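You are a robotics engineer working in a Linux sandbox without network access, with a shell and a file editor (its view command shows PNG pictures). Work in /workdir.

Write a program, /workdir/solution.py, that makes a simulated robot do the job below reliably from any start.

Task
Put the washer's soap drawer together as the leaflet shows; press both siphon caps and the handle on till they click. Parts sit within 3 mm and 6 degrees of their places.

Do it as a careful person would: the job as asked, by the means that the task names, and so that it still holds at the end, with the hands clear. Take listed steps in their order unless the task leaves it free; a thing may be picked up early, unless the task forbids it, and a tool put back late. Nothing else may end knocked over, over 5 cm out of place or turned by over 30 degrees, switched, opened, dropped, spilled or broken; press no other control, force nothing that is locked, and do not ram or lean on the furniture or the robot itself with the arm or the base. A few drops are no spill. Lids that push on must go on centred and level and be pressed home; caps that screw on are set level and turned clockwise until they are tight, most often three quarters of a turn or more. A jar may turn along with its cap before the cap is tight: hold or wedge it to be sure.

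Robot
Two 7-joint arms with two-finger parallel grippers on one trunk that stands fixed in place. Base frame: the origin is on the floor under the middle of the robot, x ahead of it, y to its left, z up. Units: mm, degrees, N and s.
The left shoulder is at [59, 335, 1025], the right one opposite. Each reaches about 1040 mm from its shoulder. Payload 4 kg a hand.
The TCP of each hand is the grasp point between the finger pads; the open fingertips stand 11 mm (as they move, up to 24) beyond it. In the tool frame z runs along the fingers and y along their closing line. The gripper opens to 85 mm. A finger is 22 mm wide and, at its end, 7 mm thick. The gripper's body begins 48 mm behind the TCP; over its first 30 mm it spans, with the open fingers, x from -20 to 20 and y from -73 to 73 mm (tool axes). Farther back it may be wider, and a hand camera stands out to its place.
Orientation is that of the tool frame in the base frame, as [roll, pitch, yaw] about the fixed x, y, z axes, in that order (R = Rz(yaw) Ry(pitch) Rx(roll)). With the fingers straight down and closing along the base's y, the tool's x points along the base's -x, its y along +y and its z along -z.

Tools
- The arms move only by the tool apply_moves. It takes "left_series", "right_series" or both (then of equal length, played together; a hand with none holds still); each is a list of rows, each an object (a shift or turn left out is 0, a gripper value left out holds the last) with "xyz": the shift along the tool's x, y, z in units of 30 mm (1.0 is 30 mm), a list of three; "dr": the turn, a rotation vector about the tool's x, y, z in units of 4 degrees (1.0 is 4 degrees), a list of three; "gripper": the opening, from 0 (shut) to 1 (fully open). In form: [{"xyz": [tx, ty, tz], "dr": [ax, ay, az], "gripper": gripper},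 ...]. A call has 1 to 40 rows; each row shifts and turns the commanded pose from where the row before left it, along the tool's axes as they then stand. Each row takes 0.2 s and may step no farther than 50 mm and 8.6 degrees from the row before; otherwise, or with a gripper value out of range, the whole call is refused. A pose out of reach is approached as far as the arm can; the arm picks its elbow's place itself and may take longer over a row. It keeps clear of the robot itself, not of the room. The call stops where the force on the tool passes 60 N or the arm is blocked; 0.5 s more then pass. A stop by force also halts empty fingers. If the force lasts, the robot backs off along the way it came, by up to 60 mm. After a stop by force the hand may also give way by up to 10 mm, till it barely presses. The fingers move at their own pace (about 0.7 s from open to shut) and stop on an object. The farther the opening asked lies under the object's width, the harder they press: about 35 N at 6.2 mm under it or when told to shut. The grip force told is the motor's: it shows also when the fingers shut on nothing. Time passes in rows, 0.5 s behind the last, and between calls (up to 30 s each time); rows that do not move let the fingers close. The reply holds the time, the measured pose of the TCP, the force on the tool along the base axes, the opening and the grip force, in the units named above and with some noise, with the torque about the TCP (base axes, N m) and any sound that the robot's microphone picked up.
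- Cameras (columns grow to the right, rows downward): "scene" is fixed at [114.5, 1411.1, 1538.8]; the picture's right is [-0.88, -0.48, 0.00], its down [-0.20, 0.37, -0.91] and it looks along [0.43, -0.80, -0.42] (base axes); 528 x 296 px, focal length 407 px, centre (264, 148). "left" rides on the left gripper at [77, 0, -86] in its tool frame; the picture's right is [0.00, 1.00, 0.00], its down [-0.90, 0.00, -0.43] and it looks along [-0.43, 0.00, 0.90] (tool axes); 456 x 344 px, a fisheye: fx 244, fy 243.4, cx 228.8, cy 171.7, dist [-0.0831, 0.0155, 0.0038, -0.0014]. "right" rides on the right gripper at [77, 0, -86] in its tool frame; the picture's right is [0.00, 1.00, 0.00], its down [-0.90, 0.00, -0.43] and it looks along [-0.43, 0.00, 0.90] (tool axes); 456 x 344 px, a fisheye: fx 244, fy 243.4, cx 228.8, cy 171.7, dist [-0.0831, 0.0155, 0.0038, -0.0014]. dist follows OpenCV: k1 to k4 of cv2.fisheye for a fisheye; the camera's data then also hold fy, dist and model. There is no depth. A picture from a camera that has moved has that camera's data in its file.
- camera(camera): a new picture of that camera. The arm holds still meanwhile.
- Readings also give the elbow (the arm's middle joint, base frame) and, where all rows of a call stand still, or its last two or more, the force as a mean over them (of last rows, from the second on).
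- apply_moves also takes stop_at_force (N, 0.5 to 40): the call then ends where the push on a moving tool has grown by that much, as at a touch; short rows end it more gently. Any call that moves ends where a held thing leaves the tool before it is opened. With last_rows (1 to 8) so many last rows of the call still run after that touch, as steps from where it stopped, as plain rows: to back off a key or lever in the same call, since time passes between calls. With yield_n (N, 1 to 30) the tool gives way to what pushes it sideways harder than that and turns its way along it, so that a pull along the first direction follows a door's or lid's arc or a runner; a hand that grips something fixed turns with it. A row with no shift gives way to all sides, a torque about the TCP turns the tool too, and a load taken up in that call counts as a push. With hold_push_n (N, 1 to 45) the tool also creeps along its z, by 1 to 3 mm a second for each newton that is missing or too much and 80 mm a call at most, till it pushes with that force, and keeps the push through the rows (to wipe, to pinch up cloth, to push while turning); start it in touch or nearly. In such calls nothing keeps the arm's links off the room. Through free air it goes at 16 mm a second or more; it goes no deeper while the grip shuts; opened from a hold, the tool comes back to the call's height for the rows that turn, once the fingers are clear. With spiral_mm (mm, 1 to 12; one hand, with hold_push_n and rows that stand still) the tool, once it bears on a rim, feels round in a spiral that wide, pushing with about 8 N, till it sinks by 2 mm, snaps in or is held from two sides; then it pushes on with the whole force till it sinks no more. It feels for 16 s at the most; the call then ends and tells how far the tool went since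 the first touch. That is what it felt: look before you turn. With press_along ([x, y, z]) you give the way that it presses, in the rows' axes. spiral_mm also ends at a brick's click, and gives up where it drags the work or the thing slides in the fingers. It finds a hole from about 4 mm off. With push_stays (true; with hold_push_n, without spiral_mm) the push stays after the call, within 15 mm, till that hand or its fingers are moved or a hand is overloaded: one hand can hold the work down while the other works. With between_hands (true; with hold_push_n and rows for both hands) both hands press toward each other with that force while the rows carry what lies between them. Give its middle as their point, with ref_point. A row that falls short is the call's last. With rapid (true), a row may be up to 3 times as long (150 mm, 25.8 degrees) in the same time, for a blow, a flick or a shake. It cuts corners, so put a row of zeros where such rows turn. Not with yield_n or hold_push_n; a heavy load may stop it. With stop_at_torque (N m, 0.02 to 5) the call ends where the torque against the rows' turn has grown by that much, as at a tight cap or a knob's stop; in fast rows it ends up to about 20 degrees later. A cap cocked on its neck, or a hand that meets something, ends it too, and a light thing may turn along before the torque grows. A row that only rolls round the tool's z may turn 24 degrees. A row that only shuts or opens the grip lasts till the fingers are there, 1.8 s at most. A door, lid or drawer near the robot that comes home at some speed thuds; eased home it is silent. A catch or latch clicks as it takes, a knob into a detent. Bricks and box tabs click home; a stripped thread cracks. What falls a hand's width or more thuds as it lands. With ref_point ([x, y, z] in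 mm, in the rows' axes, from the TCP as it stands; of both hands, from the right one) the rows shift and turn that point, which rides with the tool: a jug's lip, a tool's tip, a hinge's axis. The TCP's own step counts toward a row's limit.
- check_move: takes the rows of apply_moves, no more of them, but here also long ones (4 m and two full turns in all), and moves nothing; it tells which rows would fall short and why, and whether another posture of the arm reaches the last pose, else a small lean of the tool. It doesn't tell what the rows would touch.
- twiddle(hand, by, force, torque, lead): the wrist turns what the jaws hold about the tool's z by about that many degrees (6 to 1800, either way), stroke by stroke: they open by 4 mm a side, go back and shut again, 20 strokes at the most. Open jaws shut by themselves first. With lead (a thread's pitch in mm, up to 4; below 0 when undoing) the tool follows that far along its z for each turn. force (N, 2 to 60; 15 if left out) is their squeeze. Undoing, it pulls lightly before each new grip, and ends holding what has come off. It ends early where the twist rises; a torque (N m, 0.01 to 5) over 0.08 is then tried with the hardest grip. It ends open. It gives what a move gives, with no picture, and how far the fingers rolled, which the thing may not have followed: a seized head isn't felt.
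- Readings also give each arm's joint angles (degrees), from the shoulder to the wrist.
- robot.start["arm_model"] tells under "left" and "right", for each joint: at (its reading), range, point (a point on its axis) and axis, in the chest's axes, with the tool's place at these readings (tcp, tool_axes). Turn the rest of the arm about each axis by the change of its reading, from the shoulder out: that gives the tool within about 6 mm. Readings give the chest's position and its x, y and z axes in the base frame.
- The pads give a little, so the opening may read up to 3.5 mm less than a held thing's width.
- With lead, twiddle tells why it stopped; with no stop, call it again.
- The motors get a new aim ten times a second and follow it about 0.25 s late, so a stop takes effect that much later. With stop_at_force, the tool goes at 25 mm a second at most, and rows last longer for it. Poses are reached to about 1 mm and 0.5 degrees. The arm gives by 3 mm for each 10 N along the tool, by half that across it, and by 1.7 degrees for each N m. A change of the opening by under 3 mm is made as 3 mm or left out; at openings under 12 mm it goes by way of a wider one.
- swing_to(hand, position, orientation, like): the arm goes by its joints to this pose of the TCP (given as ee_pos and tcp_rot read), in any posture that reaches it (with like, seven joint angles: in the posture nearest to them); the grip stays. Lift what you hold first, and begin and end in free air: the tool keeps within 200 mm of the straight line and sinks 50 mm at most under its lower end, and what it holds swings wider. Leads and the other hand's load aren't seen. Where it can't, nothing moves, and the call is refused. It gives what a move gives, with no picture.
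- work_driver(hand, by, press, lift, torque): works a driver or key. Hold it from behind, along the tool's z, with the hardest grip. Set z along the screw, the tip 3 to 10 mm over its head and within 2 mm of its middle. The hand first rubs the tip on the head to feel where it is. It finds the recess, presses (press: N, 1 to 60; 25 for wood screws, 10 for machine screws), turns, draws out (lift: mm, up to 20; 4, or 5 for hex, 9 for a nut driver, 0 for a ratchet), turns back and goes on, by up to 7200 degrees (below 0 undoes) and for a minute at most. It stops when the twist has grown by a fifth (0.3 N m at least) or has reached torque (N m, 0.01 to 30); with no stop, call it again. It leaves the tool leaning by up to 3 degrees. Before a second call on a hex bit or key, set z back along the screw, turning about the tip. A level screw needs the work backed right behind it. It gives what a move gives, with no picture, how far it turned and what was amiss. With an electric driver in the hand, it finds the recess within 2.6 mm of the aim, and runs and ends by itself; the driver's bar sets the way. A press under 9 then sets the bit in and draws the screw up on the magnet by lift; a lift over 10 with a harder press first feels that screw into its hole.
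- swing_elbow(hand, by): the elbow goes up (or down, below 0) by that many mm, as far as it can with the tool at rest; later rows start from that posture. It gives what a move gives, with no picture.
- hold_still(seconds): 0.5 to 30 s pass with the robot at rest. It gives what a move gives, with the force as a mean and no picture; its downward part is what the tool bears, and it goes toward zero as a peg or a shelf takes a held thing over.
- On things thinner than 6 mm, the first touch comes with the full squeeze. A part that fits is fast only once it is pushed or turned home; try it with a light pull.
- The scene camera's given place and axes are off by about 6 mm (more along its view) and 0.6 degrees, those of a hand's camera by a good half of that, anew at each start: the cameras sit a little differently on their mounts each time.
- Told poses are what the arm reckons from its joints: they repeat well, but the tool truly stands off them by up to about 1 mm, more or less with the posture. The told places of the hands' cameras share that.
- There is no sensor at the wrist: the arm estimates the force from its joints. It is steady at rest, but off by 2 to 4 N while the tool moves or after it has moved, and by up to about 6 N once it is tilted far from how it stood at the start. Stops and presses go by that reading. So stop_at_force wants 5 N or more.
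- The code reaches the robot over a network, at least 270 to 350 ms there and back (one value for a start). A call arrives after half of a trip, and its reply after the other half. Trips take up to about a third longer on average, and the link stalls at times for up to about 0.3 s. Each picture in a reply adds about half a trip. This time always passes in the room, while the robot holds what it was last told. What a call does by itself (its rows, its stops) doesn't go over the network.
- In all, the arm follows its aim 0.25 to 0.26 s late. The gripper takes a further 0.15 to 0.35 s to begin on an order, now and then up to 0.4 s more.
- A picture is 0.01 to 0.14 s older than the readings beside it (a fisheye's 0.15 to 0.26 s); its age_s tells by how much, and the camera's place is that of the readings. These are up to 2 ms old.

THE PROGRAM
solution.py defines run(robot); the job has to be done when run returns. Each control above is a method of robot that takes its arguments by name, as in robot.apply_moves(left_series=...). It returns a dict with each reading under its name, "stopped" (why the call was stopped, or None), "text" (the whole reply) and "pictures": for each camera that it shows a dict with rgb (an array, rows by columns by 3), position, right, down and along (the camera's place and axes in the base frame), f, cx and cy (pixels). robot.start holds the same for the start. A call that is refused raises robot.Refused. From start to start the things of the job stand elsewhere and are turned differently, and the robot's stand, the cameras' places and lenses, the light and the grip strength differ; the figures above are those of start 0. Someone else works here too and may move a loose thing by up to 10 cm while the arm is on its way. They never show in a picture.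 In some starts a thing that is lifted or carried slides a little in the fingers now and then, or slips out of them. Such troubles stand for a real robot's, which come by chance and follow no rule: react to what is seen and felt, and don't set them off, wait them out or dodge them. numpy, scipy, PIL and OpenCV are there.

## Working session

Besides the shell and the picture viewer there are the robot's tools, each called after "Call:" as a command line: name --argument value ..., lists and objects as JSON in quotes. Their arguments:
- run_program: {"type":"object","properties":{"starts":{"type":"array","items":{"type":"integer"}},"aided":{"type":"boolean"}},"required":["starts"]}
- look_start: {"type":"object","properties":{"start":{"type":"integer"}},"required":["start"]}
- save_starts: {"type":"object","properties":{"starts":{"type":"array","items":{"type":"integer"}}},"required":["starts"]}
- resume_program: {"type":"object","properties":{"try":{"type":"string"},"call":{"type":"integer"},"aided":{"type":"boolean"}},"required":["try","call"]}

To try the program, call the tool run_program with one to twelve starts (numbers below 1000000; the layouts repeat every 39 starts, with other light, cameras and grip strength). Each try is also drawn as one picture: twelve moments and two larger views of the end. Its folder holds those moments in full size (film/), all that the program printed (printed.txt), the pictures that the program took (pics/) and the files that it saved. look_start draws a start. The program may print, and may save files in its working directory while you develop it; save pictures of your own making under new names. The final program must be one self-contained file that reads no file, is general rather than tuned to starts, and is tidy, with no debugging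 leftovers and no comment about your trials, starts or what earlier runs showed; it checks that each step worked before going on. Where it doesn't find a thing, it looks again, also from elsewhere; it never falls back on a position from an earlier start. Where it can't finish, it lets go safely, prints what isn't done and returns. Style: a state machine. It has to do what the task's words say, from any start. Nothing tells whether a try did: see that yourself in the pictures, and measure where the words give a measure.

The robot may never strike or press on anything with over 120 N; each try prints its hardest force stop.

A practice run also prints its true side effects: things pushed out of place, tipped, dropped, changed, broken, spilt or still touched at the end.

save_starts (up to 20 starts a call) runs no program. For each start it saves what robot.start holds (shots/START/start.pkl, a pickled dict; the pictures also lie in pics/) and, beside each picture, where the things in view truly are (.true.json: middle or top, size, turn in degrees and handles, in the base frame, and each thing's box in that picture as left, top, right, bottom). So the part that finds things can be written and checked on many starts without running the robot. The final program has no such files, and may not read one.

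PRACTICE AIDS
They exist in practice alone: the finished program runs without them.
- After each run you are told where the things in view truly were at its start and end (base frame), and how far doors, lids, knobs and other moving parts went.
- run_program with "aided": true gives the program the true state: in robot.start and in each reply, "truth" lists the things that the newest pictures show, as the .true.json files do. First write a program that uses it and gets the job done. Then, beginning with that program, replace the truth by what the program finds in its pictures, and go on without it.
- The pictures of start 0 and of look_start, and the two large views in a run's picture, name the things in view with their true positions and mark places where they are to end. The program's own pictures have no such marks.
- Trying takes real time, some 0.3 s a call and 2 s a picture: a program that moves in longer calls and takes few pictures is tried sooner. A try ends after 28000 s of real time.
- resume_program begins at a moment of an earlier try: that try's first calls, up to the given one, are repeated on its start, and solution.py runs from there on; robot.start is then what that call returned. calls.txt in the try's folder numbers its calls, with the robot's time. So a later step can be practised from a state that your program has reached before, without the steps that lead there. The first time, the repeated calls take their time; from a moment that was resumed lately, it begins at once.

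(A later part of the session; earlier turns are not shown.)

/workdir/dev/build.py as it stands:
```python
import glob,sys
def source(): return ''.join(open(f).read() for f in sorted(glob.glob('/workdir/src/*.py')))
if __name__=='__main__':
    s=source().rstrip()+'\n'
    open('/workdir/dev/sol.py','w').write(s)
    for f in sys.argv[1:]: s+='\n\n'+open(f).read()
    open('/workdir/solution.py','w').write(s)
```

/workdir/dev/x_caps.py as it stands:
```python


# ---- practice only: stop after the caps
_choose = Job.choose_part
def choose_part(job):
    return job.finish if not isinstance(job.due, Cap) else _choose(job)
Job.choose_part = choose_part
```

```bash
cd /workdir; cat src/50_parts.py
```

```text
# ------------------------------------------------------------------ the parts

Grip = namedtuple("Grip", "hold width cost")
LEANS = (0, -10, 10, -20, 20, -30, 30)
STEEP_LEANS = (0, -15, 15, -30, 30, -38, 38, -45, 45, -52, 52)
HALF_TURN = turn(Z, 180)


def pinches(point, closing, approach, width, depth, leans=(0,), cost=0.0):
    """Grips on a point of a part, leant about the closing line, with the camera on either side.
    The lowest corner of the fingertips goes 'depth' beyond the point."""
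    for lean, side in itertools.product(leans, (1, -1)):
        forward = carry(turn(closing, lean), unit(approach))
        beyond = (depth - 11 * abs(np.sin(np.radians(lean)))) / np.cos(np.radians(lean))
        tcp = np.asarray(point, float) - (fingertip(width) - beyond) * forward
        yield Grip(frame_of(tcp, forward, side * closing), width, cost + 0.15 * abs(lean))


def deepest(grip, points):
    """How far inside the outline of the pads the deepest of some points of a part lies."""
    x, _, z = carry(inverse(grip.hold), points).T
    return np.minimum(11 - np.abs(x), fingertip(grip.width) - z).max(initial=0)


def corner_first(half, side, top, lean):
    """The way into a gap that is a millimetre wider than the part: one corner dips in and is
    laid against its wall, and the other then swings down past the opposite wall."""
    leant = turn(Y, side * lean, about=side * half * X)
    touch = side * (1.0 - 4.5 * np.tan(np.radians(lean)))
    return [shift(-side * 2.5, 0, top + 7) @ leant, shift(-side * 2.5, 0, top - 4.5) @ leant,
            shift(touch, 0, top - 4.5) @ leant, shift(side, 0, top - 4.5), shift(0, 0, top - 8)]


class Part(Body):
    """A part of the kit: how it can lie, how it is held, and how it goes to its place.
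    Its goal is given in the frame of its base; it goes there against its own z."""

    rests = (turn(X, 90), turn(X, -90))
    twins, lookalikes = (np.eye(4),), ()
    clicks = passes = False
    hardest_push, least_gap = 50.0, 1.7

    def __init__(self, name, shape, colour, base, goal, rack=None):
        super().__init__(shape, None, colour)
        self.name, self.base, self.goal, self.rack = name, base, goal, rack
        self.fitted = self.clicked = False

    @property
    def down(self):
        """The way down, in the part's own axes."""
        return -self.pose[2, :3]

    @property
    def place(self):
        return self.base.pose @ self.goal

    def levelled(self):
        """Its pose without a tilt of a few degrees, since a part that nearly lies flat mostly does lie flat."""
        down = unit(np.where(np.abs(self.down) < 0.09, 0, self.down))
        return self.pose @ turn(np.cross(down, self.down), angle(down, self.down), self.shape.middle)

    def marks(self, up_to=np.inf):
        """Some points on it, up to a height over its foot, that a picture of it should show."""
        points = self.shape.creases[0]
        points = points[points[:, 2] <= up_to]
        return carry(self.pose, points[::1 + len(points) // 30])

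    def sides(self):
        """For each picture that is taken before it is gripped, the sides to take it from."""
        return [[heading(azimuth, 80) for azimuth in range(0, 360, 90)], [heading(azimuth, 45) for azimuth in range(0, 360, 30)]]

    def sides_for_aiming(self):
        """The same for the pictures that are taken when it is held before its place."""
        return [[self.place[:3, 1] * side + 0.7 * Z for side in (-1, 1)]]

    def grips(self):
        """Grips with which it can go to its place."""
        raise NotImplementedError

    def loose_grips(self):
        """Grips with which it can be put down elsewhere or passed to the other hand."""
        raise NotImplementedError

    def bite(self, grip):
        """How deep it lies between the pads, on the side where that is least."""
        across = carry(inverse(grip.hold), self.shape.hull)[:, 1]
        return min(deepest(grip, self.shape.hull[side * across > grip.width / 2 - 0.7]) for side in (-1, 1))

    def narrowest(self, grip):
        """The least width that it can have between the pads in a grip."""
        return grip.width

    def set_downs(self):
        """Ways to put it down from which it is easier to take, each with what it costs."""
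        return [(rest, 0.0) for rest in self.rests]

    def prods(self):
        """Poses of the shut fingers just behind it, from which they can push it home."""
        return []

    def topples(self):
        """Whether it will lie down by itself when it is let go as it stands."""
        return False

    def entry_path(self):
        """The poses, counted from its goal, through which it is led in."""
        raise NotImplementedError

    def guided(self, hold):
        """The pose of the tool, in the frame of the part, by which it is led in."""
        return hold

    def stations(self):
        """The shifts and turns, in the base frame, from its place to where it is held on the way in."""
        return self.place @ np.array([np.eye(4), shift(z=6) @ self.entry_path()[0]]) @ inverse(self.place)

    def in_place(self):
        distance, degrees = self.miss()
        return distance < 2.4 and degrees < 4.8

    def engaged(self):
        """Whether it sits on its post or in its holes, pressed home or not."""
        x, y, z = carry(inverse(self.place), self.middle) - self.shape.middle
        return self.clicks and np.hypot(x, y) < 3.5 and z < PEG_LENGTH and self.miss()[1] < 9

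    def miss(self):
        """How far it is from its place, in mm and in degrees."""
        centre = pose(self.shape.middle)
        return min((apart(self.place @ centre, self.pose @ twin @ centre) for twin in self.twins), key=sum)


class Cap(Part):
    """A siphon cap; its z runs from the open end to the closed one, and it lies on its +y side."""

    rests = (turn(X, -90), np.eye(4))
    twins = tuple(turn(Z, yaw) for yaw in range(0, 360, 30))
    clicks = True

    def sides(self):
        if abs(self.down[2]) > 0.8:
            return super().sides()
        return super().sides()[:1] + [[self.pose[:3, 2] * side + 0.8 * Z for side in (-1, 1)]]

    def sides_for_aiming(self):
        return [[heading(azimuth, 42) for azimuth in (-90, -65, -40, 40, 65, 90)]]

    def grips(self):
        return [grip for yaw in range(0, 180, 30)
                for grip in pinches((0, 0, 26), heading(yaw), -Z, 2 * CAP_RADIUS, 6, LEANS[:5])]

    def loose_grips(self):
        if abs(self.down[2]) > 0.8:
            down = Z * np.sign(self.down[2])
            return [grip for yaw in range(0, 180, 30) for grip in
                    pinches(self.shape.middle - 4 * down, heading(yaw), down, 2 * CAP_RADIUS, 8, STEEP_LEANS)]
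        grips = list(pinches(self.shape.middle, Z, Y, CAP_LENGTH, 8, LEANS, 12))
        for roll, height in itertools.product((0, -12, 12, -24, 24), (21, 27, 14, 32, 8, 37, 1)):
            down = carry(turn(Z, roll), Y)
            grips += pinches((0, 0, height), np.cross(Z, down), down, 2 * CAP_RADIUS, 8.5 - abs(roll) / 4,
                             STEEP_LEANS, 0.4 * abs(roll) + 0.4 * abs(height - 21))
        for skew in (-75, -60, -45, -30, -15, 15, 30, 45, 60, 75):
            closing = carry(turn(Y, skew), Z)
            grips += pinches(self.shape.middle, closing, Y, np.abs(closing) @ (2 * CAP_RADIUS, 0, CAP_LENGTH), 8, LEANS[:5], 35)
        return grips

    def narrowest(self, grip):
        """Taken askew, it may swing straight between the pads."""
        return 2 * CAP_RADIUS

    def bite(self, grip):
        return deepest(grip, np.outer(np.arange(CAP_LENGTH - 1), Z))

    def set_downs(self):
        return [(np.eye(4), 0.0), (turn(X, -90), 60.0)]

    def prods(self):
        return [grip for yaw in range(0, 180, 30) for grip in pinches((0, 0, CAP_LENGTH + 5), heading(yaw), -Z, 0, 0, LEANS[:5])]

    def entry_path(self):
        return [shift(z=POST_TOP - FLOOR + 5), shift(z=POST_TOP - FLOOR - 10)]

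    def miss(self):
        return np.linalg.norm(carry(self.place, self.shape.middle) - self.middle), angle(self.place[:3, 2], self.pose[:3, 2])

    def bore(self, view, others):
        """How plainly the picture shows the open end at z = 0 (above 0) or at the other end (below 0)."""
        for height, sign in ((0, 1), (CAP_LENGTH, -1)):
            middle, rim = (carry(self.pose, circle(1, 0.4) * radius + height * Z) for radius in (2.0, 7.8))
            facing = unit(view.eye - middle.mean(0)) @ self.pose[:3, 2] * -sign
            if facing > 0.4 and view.sees(np.vstack([middle, rim]), others).mean() > 0.85:
                inner, outer = (np.median(sample(view.rgb, view.project(ring)[None])[..., 2]) for ring in (middle, rim))
                return sign * np.clip((0.65 - inner / outer) / 0.2, -1, 1)
        return 0.0

    def orient(self, views, others):
        """Sets its frame by the open end; tells whether the pictures showed which end that is."""
        vote = sum(self.bore(view, others) for view in views)
        if vote < 0:
            self.pose = self.pose @ turn(X, 180, about=self.shape.middle)
        if abs(self.down[2]) < 0.8:
            self.pose = self.pose @ turn(Z, np.degrees(np.arctan2(-self.down[0], self.down[1])))
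        return abs(vote) > 0.5


class Plate(Part):
    """A part that stands on its edge in a rack, and is held at the top by its faces."""

    passes = True

    def sides(self):
        return [[self.pose[:3, 1] * side + 1.4 * Z for side in (-1, 1)]] if self.down[2] < -0.98 else super().sides()

    def face_grips(self, thickness, rims):
        """Grips on its faces, at points 7 mm inside its rim (x, z, the way in)."""
        return [grip for (x, z, inward), depth in itertools.product(rims, (7, 1))
                for grip in pinches((x, 0, z), Y, inward, thickness, depth, STEEP_LEANS[:7], 1.5 * (7 - depth))]

    def edge_grips(self, thickness, spans):
        """Grips from above on two of its edges (x, z, closing line, width); the firmest cost least."""
        bites = ((thickness / 2 - 0.5, (0, -8, 8)), (thickness / 2 + 0.7, (0, -8, 8)), (7, STEEP_LEANS[:7]), (13, STEEP_LEANS[:7]))
        return [grip for (x, z, closing, width), (depth, leans) in itertools.product(spans, bites) if abs(self.down @ closing) < 0.8
                for grip in pinches((x, 0, z), closing, self.down - closing * (self.down @ closing), width, depth, leans,
                                    13 - depth + 0.1 * np.hypot(x, z - 28))]


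class Divider(Plate):
    """A plate that is held by its tab and slides down between ribs."""

    twins = (np.eye(4), HALF_TURN)

    def grips(self):
        tab = self.shape.boxes[1].mean(1)
        return list(pinches(tab, Y, -Z, 4, 6.5, LEANS)) + list(pinches(tab, Y, -Z, 4, -1, LEANS[:5], 25))

    def loose_grips(self):
        half = self.shape.high[0]
        rims = [(0, 61, -Z), (0, 7, Z)] + [rim for side in (-1, 1) for rim in (
            (side * (half - 7), 24, -side * X), (side * (half - 7), 41, -Z - side * X), (side * 18, 7, Z))]
        spans = ([(0, z, X, 2 * half) for z in (3, 12, 24, 34, 45)] + [(0, z, X, 25) for z in (56, 61, 64, 67)]
                 + [(x, 34, Z, 68) for x in (-10, 0, 10)] + [(x, 24, Z, 48) for x in (-31, -25, 25, 31)])
        return self.face_grips(4, rims) + self.edge_grips(4, spans)

    def entry_path(self):
        return corner_first(self.shape.high[0], np.sign(self.goal[0, 3]), RIM - FLOOR, 8.0)


class LongDivider(Divider):
    twins = (np.eye(4),)

    def loose_grips(self):
        rims = [(-15, 63, -Z), (-15, 7, Z), (70, 7, Z), (108, 26, -X), (-108, 26, X)] + [(x, 45, -Z) for x in (-66, 60)]
        spans = [(x, 26, Z, 52) for x in (-105, -66, 30, 58, 80, 105)] + [(-15, 35, Z, 70)]
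        return self.face_grips(4, rims) + self.edge_grips(4, spans)

    def entry_path(self):
        return corner_first(self.shape.high[0], -1, RIM - FLOOR, 2.4)


class Cover(Part):
    rests = (np.eye(4),)

    def sides_for_aiming(self):
        return [[heading(azimuth, 28) for azimuth in range(0, 360, 30)]]

    def grips(self):
        knob = self.shape.boxes[1].mean(1)
        return list(pinches(knob, Y, -Z, 12, 5, LEANS[:5])) + list(pinches(knob, X, -Z, 27, 5, LEANS[:5], 8))

    def loose_grips(self):
        return self.grips() + [grip for x, side, depth in itertools.product((0, 20, -20), (-1, 1), (2, 6))
                               for grip in pinches((x, 0, 7.5), Y, side * Z, 70, depth, STEEP_LEANS[:7], 15 - depth)]

    @property
    def passes(self):
        return self.down[2] > -0.7

    def entry_path(self):
        """Down past the tab of the divider, then up to it."""
        return [shift(-3, 0, 18), shift(-3, 0, 9.5), shift(z=8.5), shift(z=4)]


class Panel(Plate):
    lookalikes = tuple(turn(axis, 180, about=40 * Z) for axis in (X, Y, Z))

    def sides_for_aiming(self):
        return [[-self.place[:3, 1] + 0.7 * Z]]

    def grips(self):
        return [grip for x in (0, -20, 20) for grip in pinches((x, 0, 71), Y, -Z, 8, 9, LEANS[:5], abs(x))]

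    def loose_grips(self):
        return (self.face_grips(8, [(0, 71, -Z), (0, 9, Z), (71, 40, -X), (-71, 40, X)])
                + self.edge_grips(8, [(x, 40, Z, 80) for x in (-70, -45, -25, 25, 45, 70)]))

    def entry_path(self):
        """One end is laid against the rail's face, and that end's hook goes over the rail first."""
        leant = turn(Y, 4.0, about=45.5 * X)
        return [shift(2, 2.5, 62) @ leant, shift(2, 2.5, 50.8) @ leant, shift(2, -0.7, 50.8) @ leant,
                shift(2, -0.7, 45.5) @ leant, shift(-1.3, -0.7, 45.5) @ leant, shift(-1, -0.7, 45.5), shift(z=41)]


class Handle(Part):
    """Its z runs from the tips of the pegs to the back of the bar."""

    rests = (turn(X, 90), np.eye(4), turn(X, 180))
    twins = (np.eye(4), HALF_TURN)
    clicks, hardest_push, least_gap = True, 17.0, 0.6

    def sides_for_aiming(self):
        return [[heading(-100, 55)], [heading(-165, 15)], [heading(azimuth, 35) for azimuth in (60, 90, 120, 150)]]

    def grips(self):
        return [grip for side in (-1, 1) for grip in pinches((0, 0, 28), Z, side * Y, 14, 0.5)]

    def loose_grips(self):
        grips, standing = [], abs(self.down[2]) > 0.75
        down = Z * np.sign(self.down[2]) if standing else Y * np.sign(self.down[1])
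        for depth in (5, 1, -2.5):
            for x in (0, -14, 14, -54.5, 54.5):
                grips += pinches((x, 0, 28), Y if standing else Z, down, 16 if standing else 14, depth, LEANS[:5],
                                 0.3 * abs(x) + 2 * (5 - depth))
            for x in (-35, 35) if depth > 0 and not standing else ():
                grips += pinches((x, 0, 8.5), X, down, 14, depth + 1, LEANS[:3], 20 - 2 * depth)
        return grips

    def set_downs(self):
        """Flat on its side; one that stands on its pegs is leant over until it will lie down."""
        if abs(self.down[2]) > 0.75:
            base = np.eye(4) if self.down[2] < 0 else turn(X, 180)
            return [(turn(X, lean) @ base, 0.0) for lean in ((-35, 35) if self.down[2] < 0 else (-50, 50))]
        return [(turn(X, -90) @ twin, 0.0) for twin in self.twins]

    def prods(self):
        return list(pinches((0, 0, 54), Z, Y * np.sign(self.down[1]), 0, 6))

    def topples(self):
        return 0.5 < abs(self.down[2]) < 0.9

    def entry_path(self):
        return [shift(z=PEG_LENGTH + 5), shift(z=PEG_LENGTH - 2.5)]

    def guided(self, hold):
        """The finger behind the bar only just fits there; the hand leans away from the panel, about the pegs."""
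        return turn(X, -2.5 - np.degrees(np.arcsin(hold[2, 2])), about=2 * Z) @ hold


def kit(shell):
    """The parts in the order of the leaflet, with their goals and the racks in which they come."""
    racks = [shift(x, y) for x, y in PLATE_RACKS]
    panel = Panel("front panel", PANEL, "grey", shell, shift(0, 132.5, 0), shift(50, 304))
    return [Cap("siphon cap", CAP, "blue", shell, shift(x, y, FLOOR + 2)) for x, y in POSTS] + [
        LongDivider("long divider", LONG_DIVIDER, "grey", shell, shift(z=FLOOR) @ turn(Z, 90), shift(-100, -20) @ turn(Z, 90)),
        Divider("short divider", PLATE, "green", shell, shift(-ROW, NEAR_SLOTS[0], FLOOR), racks[1]),
        Divider("short divider", PLATE, "green", shell, shift(-ROW, NEAR_SLOTS[1], FLOOR), racks[0]),
        Divider("sieve", SIEVE, "black", shell, shift(ROW, FAR_SLOTS[1], FLOOR), racks[2]),
        Divider("gel flap", PLATE, "orange", shell, shift(ROW, FAR_SLOTS[0], FLOOR), racks[3]),
        Cover("softener cover", COVER, "blue", shell, shift(-ROW, 69.5, RIM - 6) @ turn(Z, -90)),
        panel,
        Handle("handle", HANDLE, "grey", panel, shift(0, 4 - PEG_LENGTH, HOLE_HEIGHT) @ turn(X, -90), shift(60, 210, 3))]
```

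```bash
cd /workdir/dev; python3 build.py trace.py x_caps.py
```

```text
(no output)
```

Call:
run_program --starts '[30,69,108,37,76]' --aided true

```text
start 30: the program ran to its end; ended at 562 s after 222 calls; force stops 0; side effects: none; picture: runs/054_start30/film.png
truly, at the start (base frame, mm): long divider middle [528.0, -70.0, 785.0], turned -90.0 degrees; short divider middle [713.0, -260.0, 784.0], turned -90.0 degrees; gel flap middle [713.0, -340.0, 784.0], turned -90.0 degrees; sieve middle [613.0, -260.0, 784.0], turned -90.0 degrees; short divider middle [613.0, -340.0, 784.0], turned -90.0 degrees; softener cover middle [547.0, 149.0, 763.0], turned -47.0 degrees; front panel middle [678.0, 250.0, 790.0], turned 180.0 degrees; siphon cap middle [799.0, -277.0, 751.0], turned 50.0 degrees; siphon cap middle [532.0, -368.0, 761.0], turned 57.0 degrees; drawer handle middle [536.0, 300.0, 756.0], turned -57.0 degrees; soap drawer job board middle [628.0, -50.0, 752.0], turned -90.0 degrees; soap drawer shell middle [683.0, -66.0, 778.0], turned -90.0 degrees; soap drawer leaflet middle [884.0, -46.0, 873.0], turned -90.0 degrees
truly, at the end (base frame, mm): long divider middle [528.0, -70.0, 785.0], turned -90.0 degrees; short divider middle [713.0, -260.0, 784.0], turned -90.0 degrees; gel flap middle [713.0, -340.0, 784.0], turned -90.0 degrees; sieve middle [613.0, -260.0, 784.0], turned -90.0 degrees; short divider middle [613.0, -340.0, 784.0], turned -90.0 degrees; softener cover middle [547.0, 149.0, 763.0], turned -47.0 degrees; front panel middle [678.0, 250.0, 790.0], turned 180.0 degrees; siphon cap middle [650.0, -85.0, 775.0], turned -154.0 degrees; siphon cap middle [650.0, -20.0, 775.0], turned 2.0 degrees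; drawer handle middle [536.0, 300.0, 756.0], turned -57.0 degrees
Not done: long divider, short divider, short divider, sieve, gel flap, softener cover, front panel, handle

start 69: the program ran to its end; ended at 718 s after 277 calls; force stops 0; side effects: none; picture: runs/054_start69/film.png
truly, at the start (base frame, mm): long divider middle [528.0, -70.0, 785.0], turned -90.0 degrees; short divider middle [713.0, -260.0, 784.0], turned -90.0 degrees; gel flap middle [713.0, -340.0, 784.0], turned -90.0 degrees; sieve middle [613.0, -260.0, 784.0], turned -90.0 degrees; short divider middle [613.0, -340.0, 784.0], turned -90.0 degrees; softener cover middle [547.0, 149.0, 763.0], turned -47.0 degrees; front panel middle [678.0, 250.0, 790.0], turned 180.0 degrees; siphon cap middle [799.0, -277.0, 751.0], turned 50.0 degrees; siphon cap middle [532.0, -368.0, 761.0], turned 57.0 degrees; drawer handle middle [536.0, 300.0, 756.0], turned -57.0 degrees; soap drawer job board middle [628.0, -50.0, 752.0], turned -90.0 degrees; soap drawer shell middle [683.0, -66.0, 778.0], turned -90.0 degrees; soap drawer leaflet middle [884.0, -46.0, 873.0], turned -90.0 degrees
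truly, at the end (base frame, mm): long divider middle [528.0, -70.0, 785.0], turned -90.0 degrees; short divider middle [713.0, -260.0, 784.0], turned -90.0 degrees; gel flap middle [713.0, -340.0, 784.0], turned -90.0 degrees; sieve middle [613.0, -260.0, 784.0], turned -90.0 degrees; short divider middle [613.0, -340.0, 784.0], turned -90.0 degrees; softener cover middle [547.0, 149.0, 763.0], turned -47.0 degrees; front panel middle [678.0, 250.0, 790.0], turned 180.0 degrees; siphon cap middle [649.0, -20.0, 775.0], turned -91.0 degrees; siphon cap middle [649.0, -85.0, 775.0], turned -148.0 degrees; drawer handle middle [536.0, 300.0, 756.0], turned -57.0 degrees
set_down: the siphon cap left the fingers
Not done: long divider, short divider, short divider, sieve, gel flap, softener cover, front panel, handle

start 108: the program ran to its end; ended at 594 s after 245 calls; force stops 0; side effects: none; picture: runs/054_start108/film.png
truly, at the start (base frame, mm): long divider middle [528.0, -70.0, 785.0], turned -90.0 degrees; short divider middle [713.0, -260.0, 784.0], turned -90.0 degrees; gel flap middle [713.0, -340.0, 784.0], turned -90.0 degrees; sieve middle [613.0, -260.0, 784.0], turned -90.0 degrees; short divider middle [613.0, -340.0, 784.0], turned -90.0 degrees; softener cover middle [547.0, 149.0, 763.0], turned -47.0 degrees; front panel middle [678.0, 250.0, 790.0], turned 180.0 degrees; siphon cap middle [799.0, -277.0, 751.0], turned 50.0 degrees; siphon cap middle [532.0, -368.0, 761.0], turned 57.0 degrees; drawer handle middle [536.0, 300.0, 756.0], turned -57.0 degrees; soap drawer job board middle [628.0, -50.0, 752.0], turned -90.0 degrees; soap drawer shell middle [683.0, -66.0, 778.0], turned -90.0 degrees
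truly, at the end (base frame, mm): long divider middle [528.0, -70.0, 785.0], turned -90.0 degrees; short divider middle [713.0, -260.0, 784.0], turned -90.0 degrees; gel flap middle [713.0, -340.0, 784.0], turned -90.0 degrees; sieve middle [613.0, -260.0, 784.0], turned -90.0 degrees; short divider middle [613.0, -340.0, 784.0], turned -90.0 degrees; softener cover middle [547.0, 149.0, 763.0], turned -47.0 degrees; front panel middle [678.0, 250.0, 790.0], turned 180.0 degrees; drawer handle middle [536.0, 300.0, 756.0], turned -57.0 degrees
Not done: long divider, short divider, short divider, sieve, gel flap, softener cover, front panel, handle

start 37: the program ran to its end; ended at 680 s after 254 calls; force stops 0; side effects: none; picture: runs/054_start37/film.png
truly, at the start (base frame, mm): long divider middle [378.0, 30.0, 785.0], turned -90.0 degrees; short divider middle [563.0, -160.0, 784.0], turned -90.0 degrees; gel flap middle [563.0, -240.0, 784.0], turned -90.0 degrees; sieve middle [463.0, -160.0, 784.0], turned -90.0 degrees; short divider middle [463.0, -240.0, 784.0], turned -90.0 degrees; softener cover middle [370.0, 333.0, 763.0], turned 104.0 degrees; front panel middle [528.0, 350.0, 790.0], turned 180.0 degrees; siphon cap middle [540.0, -273.0, 761.0], turned -155.0 degrees; siphon cap middle [425.0, 27.0, 761.0], turned 64.0 degrees; drawer handle middle [426.0, 189.0, 758.0], turned -78.0 degrees; soap drawer shell middle [533.0, 34.0, 778.0], turned -90.0 degrees; soap drawer job board middle [478.0, 50.0, 752.0], turned -90.0 degrees; soap drawer leaflet middle [738.0, 38.0, 873.0], turned -89.0 degrees
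truly, at the end (base frame, mm): long divider middle [378.0, 30.0, 785.0], turned -90.0 degrees; short divider middle [563.0, -160.0, 784.0], turned -90.0 degrees; gel flap middle [563.0, -240.0, 784.0], turned -90.0 degrees; sieve middle [463.0, -160.0, 784.0], turned -90.0 degrees; short divider middle [463.0, -240.0, 784.0], turned -90.0 degrees; softener cover middle [370.0, 333.0, 763.0], turned 104.0 degrees; front panel middle [528.0, 350.0, 790.0], turned 180.0 degrees; siphon cap middle [499.0, 16.0, 775.0], turned 82.0 degrees; siphon cap middle [499.0, 81.0, 775.0], turned 18.0 degrees; drawer handle middle [426.0, 189.0, 758.0], turned -78.0 degrees
Not done: long divider, short divider, short divider, sieve, gel flap, softener cover, front panel, handle

start 76: the program ran to its end; ended at 871 s after 318 calls; force stops 0; side effects: none; picture: runs/054_start76/film.png
truly, at the start (base frame, mm): long divider middle [378.0, 30.0, 785.0], turned -90.0 degrees; short divider middle [563.0, -160.0, 784.0], turned -90.0 degrees; gel flap middle [563.0, -240.0, 784.0], turned -90.0 degrees; sieve middle [463.0, -160.0, 784.0], turned -90.0 degrees; short divider middle [463.0, -240.0, 784.0], turned -90.0 degrees; softener cover middle [370.0, 333.0, 763.0], turned 104.0 degrees; front panel middle [528.0, 350.0, 790.0], turned 180.0 degrees; siphon cap middle [540.0, -273.0, 761.0], turned -155.0 degrees; siphon cap middle [425.0, 27.0, 761.0], turned 64.0 degrees; drawer handle middle [426.0, 189.0, 758.0], turned -78.0 degrees; soap drawer shell middle [533.0, 34.0, 778.0], turned -90.0 degrees; soap drawer job board middle [478.0, 50.0, 752.0], turned -90.0 degrees; soap drawer leaflet middle [738.0, 38.0, 873.0], turned -89.0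 degrees
truly, at the end (base frame, mm): long divider middle [378.0, 30.0, 785.0], turned -90.0 degrees; short divider middle [563.0, -160.0, 784.0], turned -90.0 degrees; gel flap middle [563.0, -240.0, 784.0], turned -90.0 degrees; sieve middle [463.0, -160.0, 784.0], turned -90.0 degrees; short divider middle [463.0, -240.0, 784.0], turned -90.0 degrees; softener cover middle [370.0, 333.0, 763.0], turned 104.0 degrees; front panel middle [528.0, 350.0, 790.0], turned 180.0 degrees; siphon cap middle [500.0, 14.0, 775.0], turned 47.0 degrees; siphon cap middle [500.0, 79.0, 775.0], turned -16.0 degrees; drawer handle middle [426.0, 189.0, 758.0], turned -78.0 degrees
Not done: long divider, short divider, short divider, sieve, gel flap, softener cover, front panel, handle
```

```bash
cd /workdir/dev; for s in 30 69 108; do echo "--- $s"; grep -E "^(!!|  plan|== shove)" ../runs/054_start$s/log.txt | cut -c1-170; done; for s in 37 76; do echo "--- $s"; grep -E "^(!!|  plan|== shove)" ../runs/054_start$s/log.txt | cut -c1-170; done
```

```text
--- 30
  plan left shift w 22.0 tilts [45.0, 45.0] slack [9.0, 24.0] room [8.0, 8.0] to [-58.0, 100.0, 0.0]
  plan right final w 22.0 tilts [1.0, 0.0] slack [38.0, 25.0] room [8.0, 6.8] to [21.0, 30.0, 6.0]
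  plan right shift w 0 tilts [15.0, 15.0] slack [20.0, 10.0] room [3.2, 5.5] to [176.0, -220.0, 2.0]
== shove [siphon cap] t=287 cpu=89 views=24 call=109
  plan right shift w 38.0 tilts [30.0, 30.0] slack [25.0, 8.0] room [1.8, 8.0] to [-26.0, 266.0, 11.0]
  plan left shift w 22.0 tilts [30.0, 60.0] slack [14.0, 10.0] room [8.0, 8.0] to [-17.0, 250.0, 0.0]
  plan left final w 22.0 tilts [10.0, 10.0] slack [37.0, 26.0] room [8.0, 6.3] to [21.0, -34.0, 6.0]
!! Not done: long divider, short divider, short divider, sieve, gel flap, softener cover, front panel, handle
--- 69
  plan right shift w 0 tilts [15.0, 15.0] slack [26.0, 18.0] room [6.8, 3.7] to [174.0, -225.0, 2.0]
== shove [siphon cap] t=145 cpu=68 views=14 call=47
  plan right shift w 0 tilts [15.0, 15.0] slack [33.0, 16.0] room [2.0, 8.0] to [189.0, -254.0, 1.0]
== shove [siphon cap] t=219 cpu=92 views=19 call=76
  plan right shift w 22.0 tilts [19.0, 19.0] slack [25.0, 29.0] room [7.7, 8.0] to [-49.0, -234.0, 11.0]
!! set_down: the siphon cap left the fingers
  plan right shift w 22.0 tilts [19.0, 19.0] slack [21.0, 40.0] room [8.0, 8.0] to [-58.0, -131.0, 11.0]
  plan right shift w 22.0 tilts [30.0, 60.0] slack [23.0, 7.0] room [6.5, 6.5] to [-17.0, 250.0, 0.0]
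  plan left final w 22.0 tilts [10.0, 10.0] slack [38.0, 29.0] room [8.0, 6.8] to [21.0, 30.0, 6.0]
  plan left shift w 22.0 tilts [45.0, 45.0] slack [10.0, 24.0] room [8.0, 8.0] to [-58.0, 100.0, 0.0]
  plan right final w 22.0 tilts [0.0, 0.0] slack [41.0, 36.0] room [8.0, 6.8] to [21.0, -35.0, 6.0]
!! Not done: long divider, short divider, short divider, sieve, gel flap, softener cover, front panel, handle
--- 108
  plan right shift w 0 tilts [15.0, 15.0] slack [20.0, 10.0] room [3.4, 5.0] to [176.0, -220.0, 2.0]
== shove [siphon cap] t=144 cpu=71 views=14 call=48
  plan right shift w 38.0 tilts [30.0, 30.0] slack [24.0, 8.0] room [1.9, 8.0] to [-26.0, 266.0, 11.0]
  plan left shift w 22.0 tilts [30.0, 60.0] slack [16.0, 10.0] room [8.0, 8.0] to [-17.0, 250.0, -0.0]
  plan left final w 22.0 tilts [10.0, 10.0] slack [45.0, 29.0] room [8.0, 6.8] to [21.0, 30.0, 6.0]
  plan left shift w 22.0 tilts [45.0, 45.0] slack [10.0, 24.0] room [8.0, 8.0] to [-58.0, 100.0, -0.0]
  plan right final w 22.0 tilts [0.0, 0.0] slack [40.0, 36.0] room [8.0, 6.8] to [21.0, -36.0, 6.0]
!! Not done: long divider, short divider, short divider, sieve, gel flap, softener cover, front panel, handle
--- 37
  plan left shift w 42.42640687120174 tilts [0.0, 0.0] slack [19.0, 30.0] room [8.0, 8.0] to [-68.0, -134.0, 11.0]
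  plan right shift w 22.0 tilts [29.0, 60.0] slack [22.0, 11.0] room [3.0, 8.0] to [-58.0, -250.0, 0.0]
  plan right final w 22.0 tilts [10.0, 10.0] slack [25.0, 26.0] room [8.0, 6.8] to [21.0, 30.0, 6.0]
  plan right shift w 38.0 tilts [10.0, 10.0] slack [20.0, 30.0] room [8.0, 7.8] to [102.0, -250.0, 11.0]
  plan right shift w 38.0 tilts [1.0, 0.0] slack [25.0, 24.0] room [8.0, 8.0] to [102.0, -250.0, 11.0]
  plan left shift w 22.0 tilts [37.0, 52.0] slack [24.0, 17.0] room [1.4, 8.0] to [-58.0, -250.0, 0.0]
  plan right final w 22.0 tilts [10.0, 10.0] slack [25.0, 30.0] room [8.0, 6.8] to [21.0, -35.0, 6.0]
!! Not done: long divider, short divider, short divider, sieve, gel flap, softener cover, front panel, handle
--- 76
  plan left shift w 42.42640687120174 tilts [0.0, 0.0] slack [19.0, 30.0] room [8.0, 8.0] to [-68.0, -134.0, 11.0]
  plan right shift w 22.0 tilts [29.0, 60.0] slack [23.0, 11.0] room [2.4, 8.0] to [-58.0, -250.0, 0.0]
  plan right final w 22.0 tilts [10.0, 10.0] slack [20.0, 26.0] room [8.0, 6.8] to [21.0, 30.0, 6.0]
  plan right shift w 38.0 tilts [10.0, 10.0] slack [21.0, 30.0] room [8.0, 8.0] to [102.0, -250.0, 11.0]
  plan right shift w 38.0 tilts [1.0, 0.0] slack [25.0, 24.0] room [8.0, 8.0] to [102.0, -250.0, 11.0]
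  plan right shift w 38.0 tilts [1.0, 0.0] slack [25.0, 24.0] room [8.0, 8.0] to [102.0, -250.0, 11.0]
  plan right shift w 38.0 tilts [1.0, 0.0] slack [25.0, 24.0] room [8.0, 8.0] to [102.0, -250.0, 11.0]
  plan right shift w 38.0 tilts [1.0, 0.0] slack [25.0, 24.0] room [8.0, 8.0] to [102.0, -250.0, 11.0]
  plan left shift w 22.0 tilts [38.0, 52.0] slack [23.0, 17.0] room [1.2, 8.0] to [-58.0, -250.0, 0.0]
  plan right final w 22.0 tilts [10.0, 10.0] slack [20.0, 30.0] room [8.0, 6.8] to [21.0, -35.0, 6.0]
!! Not done: long divider, short divider, short divider, sieve, gel flap, softener cover, front panel, handle
```

View /workdir/runs/054_start108/film.png

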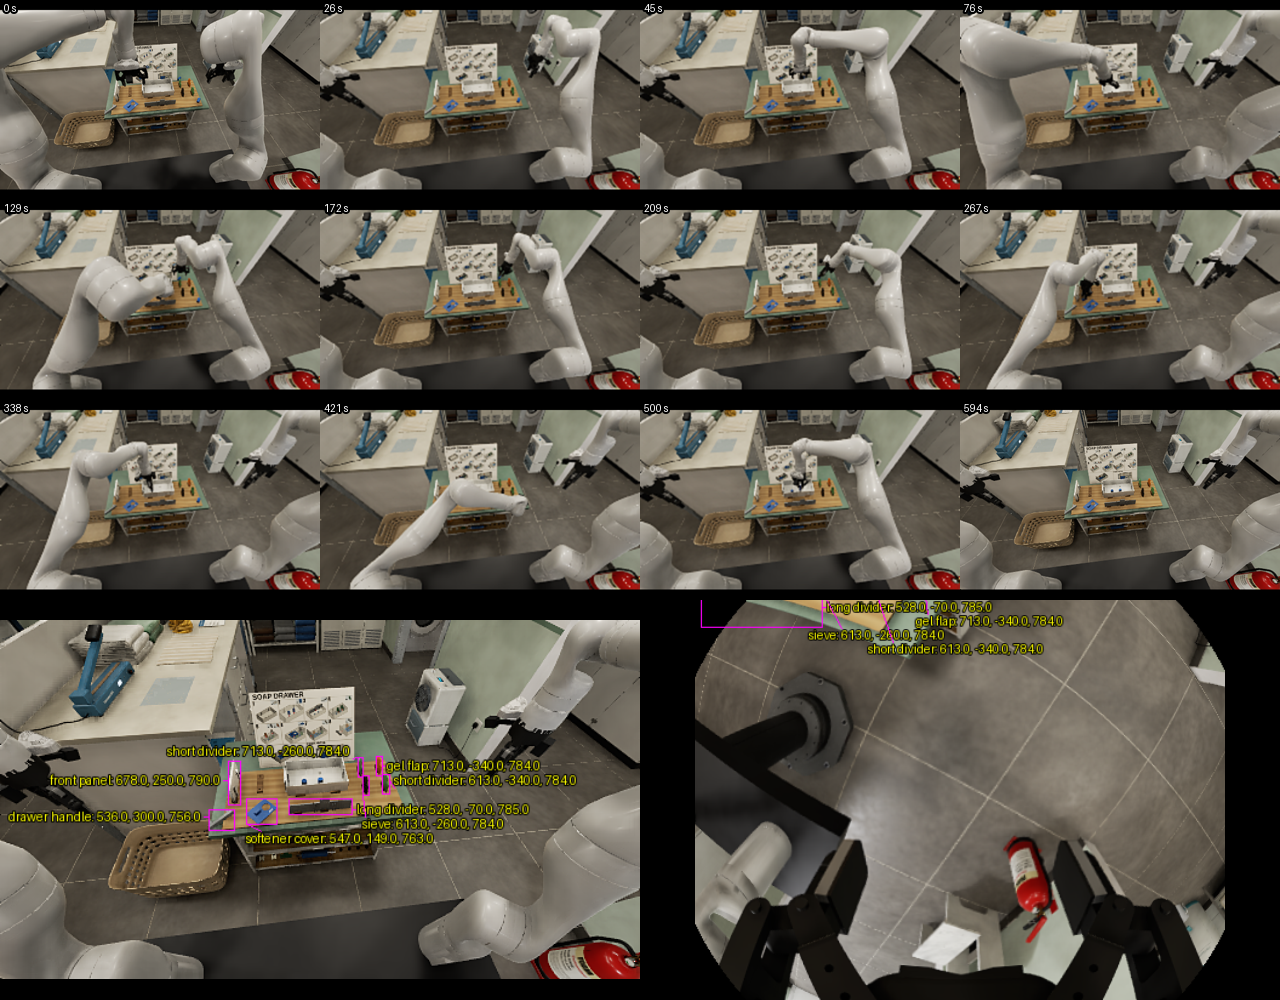

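```bash
cd /workdir/dev; cat offline.py; cat t_why3.py; grep -n "^== choose_grip" ../runs/054_start76/log.txt
```

```text
import build,pickle,glob,json,time,sys,os
exec(build.source())
def truth(s):
    T={}
    for c in ['scene','left','right']:
        for t in json.load(open(f'/workdir/shots/{s}/pics/000_{c}.true.json'))['things']: T[(t['name'],tuple(t['centre']))]=t
    return list(T.values())
class Fake:
    def __init__(s,start): s.start=start
def load(d):
    recs=pickle.load(open(d+'/views.pkl','rb'))
    b=Bench(Fake(recs[0]['readings'])); V=[]
    for r in recs:
        b.readings.update(r['readings']); arm=b.arms[r['arm']=='right']
        V.append(b.view({'pictures':{r['arm']:r['pic']}},arm))
    return b,V
def draw(views,bodies,out,cols=3,s=1.4,imgs=None,others=()):
    ims=[]
    for i,v in enumerate(views):
        a=cv2.resize((v.rgb if imgs is None else imgs[i]).astype(np.uint8),None,fx=s,fy=s,interpolation=cv2.INTER_CUBIC)
        for b in bodies:
            p,_=v.edges(b,list(bodies)+list(others))
            for u in v.project(carry(b.pose,p)): cv2.circle(a,tuple(int(x*16) for x in (u+.5)*s-.5),8,(255,0,255),-1,shift=4)
        ims.append(a)
    while len(ims)%cols: ims.append(ims[0]*0)
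    cv2.imwrite(out,np.vstack([np.hstack(ims[i:i+cols]) for i in range(0,len(ims),cols)])[:,:,::-1])
DIRS={int(d.split('start')[1]):d for d in sorted(glob.glob('/workdir/runs/00[67]_*')) if len(pickle.load(open(d+'/views.pkl','rb')))>5}
np.set_printoptions(suppress=True,linewidth=200)
def ready(s):
    k=pickle.load(open('/workdir/dev/kit.pkl','rb'))[s]; b,V=load(DIRS[s])
    b.shell.pose,b.leaflet.pose=k['shell'],k['leaflet']; b.lay_out(b.shell.pose@inverse(SHELL_STANDS))
    for a,m,w in zip(b.arms,k['mounts'],k['white']): a.mount,a.white=m,w
    for v,d in zip(V,k['drift']): v.drift=d
    for p in b.parts:
        if p.rack is not None: p.pose=b.board.pose@p.rack
    return b,V[2:]
def replay(name,i):
    """bench as it stood at view i of a traced run, and all views up to then"""
    d=glob.glob(f'/workdir/runs/*{name}')[0]; recs=pickle.load(open(d+'/views.pkl','rb'))
    b=Bench(Fake(recs[0]['readings'])); V=[]
    for r in recs[:i+1]:
        b.readings.update(r['readings']); arm=b.arms[r['arm']=='right']
        V.append(b.view({'pictures':{r['arm']:r['pic']}},arm))
    k=recs[i]['snap']; b.lay_out(k['board']); b.shell.pose,b.leaflet.pose=k['shell'],k['leaflet']
    for p,(q,f) in zip(b.parts,k['parts']): p.pose,p.fitted=q,f
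    for a,m,w,l in zip(b.arms,k['mounts'],k['white'],k['loads']):
        a.mount,a.white,a.aim=m,w,a.tool
        if l: a.load,a.hold=b.parts[l[0]],l[1]
    return b,V
def crop(v,c,half=60,n=400,bodies=(),others=()):
    f=frame_of(c,c-v.eye,-Z+0.01*X); g=np.linspace(-half,half,n)
    P=carry(f,np.stack(np.meshgrid(g,g,[0.]),-1)[:,:,0])
    im=np.ascontiguousarray(sample(v.rgb,v.project(P),cv2.INTER_CUBIC).clip(0,255).astype(np.uint8))
    e=carry(inverse(f),v.eye)
    for b in bodies:
        p,_=v.edges(b,list(bodies)+list(others)); q=carry(inverse(f)@b.pose,p); q=e+(q-e)*(-e[2]/(q[:,2:]-e[2]))
        for u in (q[:,:2]+half)/(2*half)*(n-1): cv2.circle(im,tuple(int(x*16) for x in u),14,(255,0,255),-1,cv2.LINE_AA,shift=4)
    return im
def sheet(ims,cols=4,out='/workdir/tmp/a.png'):
    ims=list(ims)
    while len(ims)%cols: ims.append(ims[0]*0)
    cv2.imwrite(out,np.vstack([np.hstack(ims[i:i+cols]) for i in range(0,len(ims),cols)])[:,:,::-1])
import io,re
def thaw(run,call,state):
    """job as it stood at a state of a traced run"""
    d=glob.glob(f'/workdir/runs/*{run}')[0]
    S=[s for s in pickle.load(open(d+'/states.pkl','rb')) if s[0]==call and s[1]==state][-1]
    N=int(re.findall(rf'== {state} .*views=(\d+) call={call}\n',open(d+'/log.txt').read())[-1])
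    recs=pickle.load(open(d+'/views.pkl','rb')); job=Job(Fake(recs[N-1]['readings'])); b=job.bench
    objs=[job,b,*b.arms,b.board,b.table,b.racks,b.shell,b.leaflet,b.surrounds,*b.parts]
    class U(pickle.Unpickler):
        def persistent_load(self,t): return objs[t[1]] if t[0]=='obj' else globals()[t[1]](*t[2]) if t[0]=='nt' else None
    for o,x in zip(objs,U(io.BytesIO(S[2])).load()): vars(o).update(x)
    for a in b.arms:
        b.readings[a.name+'_ee_pos']=a.aim[:3,3]; b.readings[a.name+'_tcp_rot']=Rotation.from_matrix(a.aim[:3,:3]).as_euler('xyz',degrees=True)
    return job
from offline import *
def why(b,p,n=14):
    P=Planner(b,p); G=P.loose_grips(); rows=[]
    print(p.name,'mid',carry(inverse(b.board.pose),p.middle).round(),'axis',p.pose[:3,2].round(2),'leaflet y',round(carry(inverse(b.board.pose),b.leaflet.pose[:3,3])[1]))
    H=p.pose@np.array([g.hold for g in G])
    for a in b.arms:
        S=np.min([a.slack(st@H) for st in (np.eye(4),shift(z=60))],0)
        for g,s,t in zip(G,S,H):
            if s<-12: continue
            hull=open_hand(g,2.5).hull; pts=np.vstack([carry(above(t,h),hull) for h in (0,20,40)]); bodies=b.obstacles(p,b.board,b.table); c=[clearance(pts,[q],8) for q in bodies]; q=bodies[int(np.argmin(c))]
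            k=q.shape.distance(carry(inverse(q.pose),pts)).argmin()
            rows.append((round(float(min(c)),1),round(float(P.room_here(g)[0]),1),a.name[0],round(float(s)),g.width,round(float(p.bite(g)),1),g.hold[:3,3].round().tolist(),t[:3,2].round(2).tolist(),getattr(q,'name',[n for n,v in vars(b).items() if v is q]),hull[k%len(hull)].round().tolist(),k//len(hull)))
    for r in sorted(rows,key=lambda r:-r[0])[:n]: print('  ',*r)
if __name__=='__main__':
    for run,call in zip(sys.argv[1::2],sys.argv[2::2]):
        job=thaw(run,int(call),'choose_grip'); why(job.bench,job.part)
20:== choose_grip [siphon cap] t=154 cpu=73 views=14 call=48
38:== choose_grip [siphon cap] t=246 cpu=126 views=17 call=76
55:== choose_grip [siphon cap] t=311 cpu=133 views=20 call=100
84:== choose_grip [siphon cap] t=403 cpu=144 views=27 call=138
102:== choose_grip [siphon cap] t=465 cpu=157 views=30 call=163
120:== choose_grip [siphon cap] t=524 cpu=172 views=33 call=186
137:== choose_grip [siphon cap] t=590 cpu=188 views=36 call=210
154:== choose_grip [siphon cap] t=649 cpu=206 views=39 call=232
172:== choose_grip [siphon cap] t=711 cpu=223 views=42 call=255
190:== choose_grip [siphon cap] t=792 cpu=230 views=45 call=284
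```

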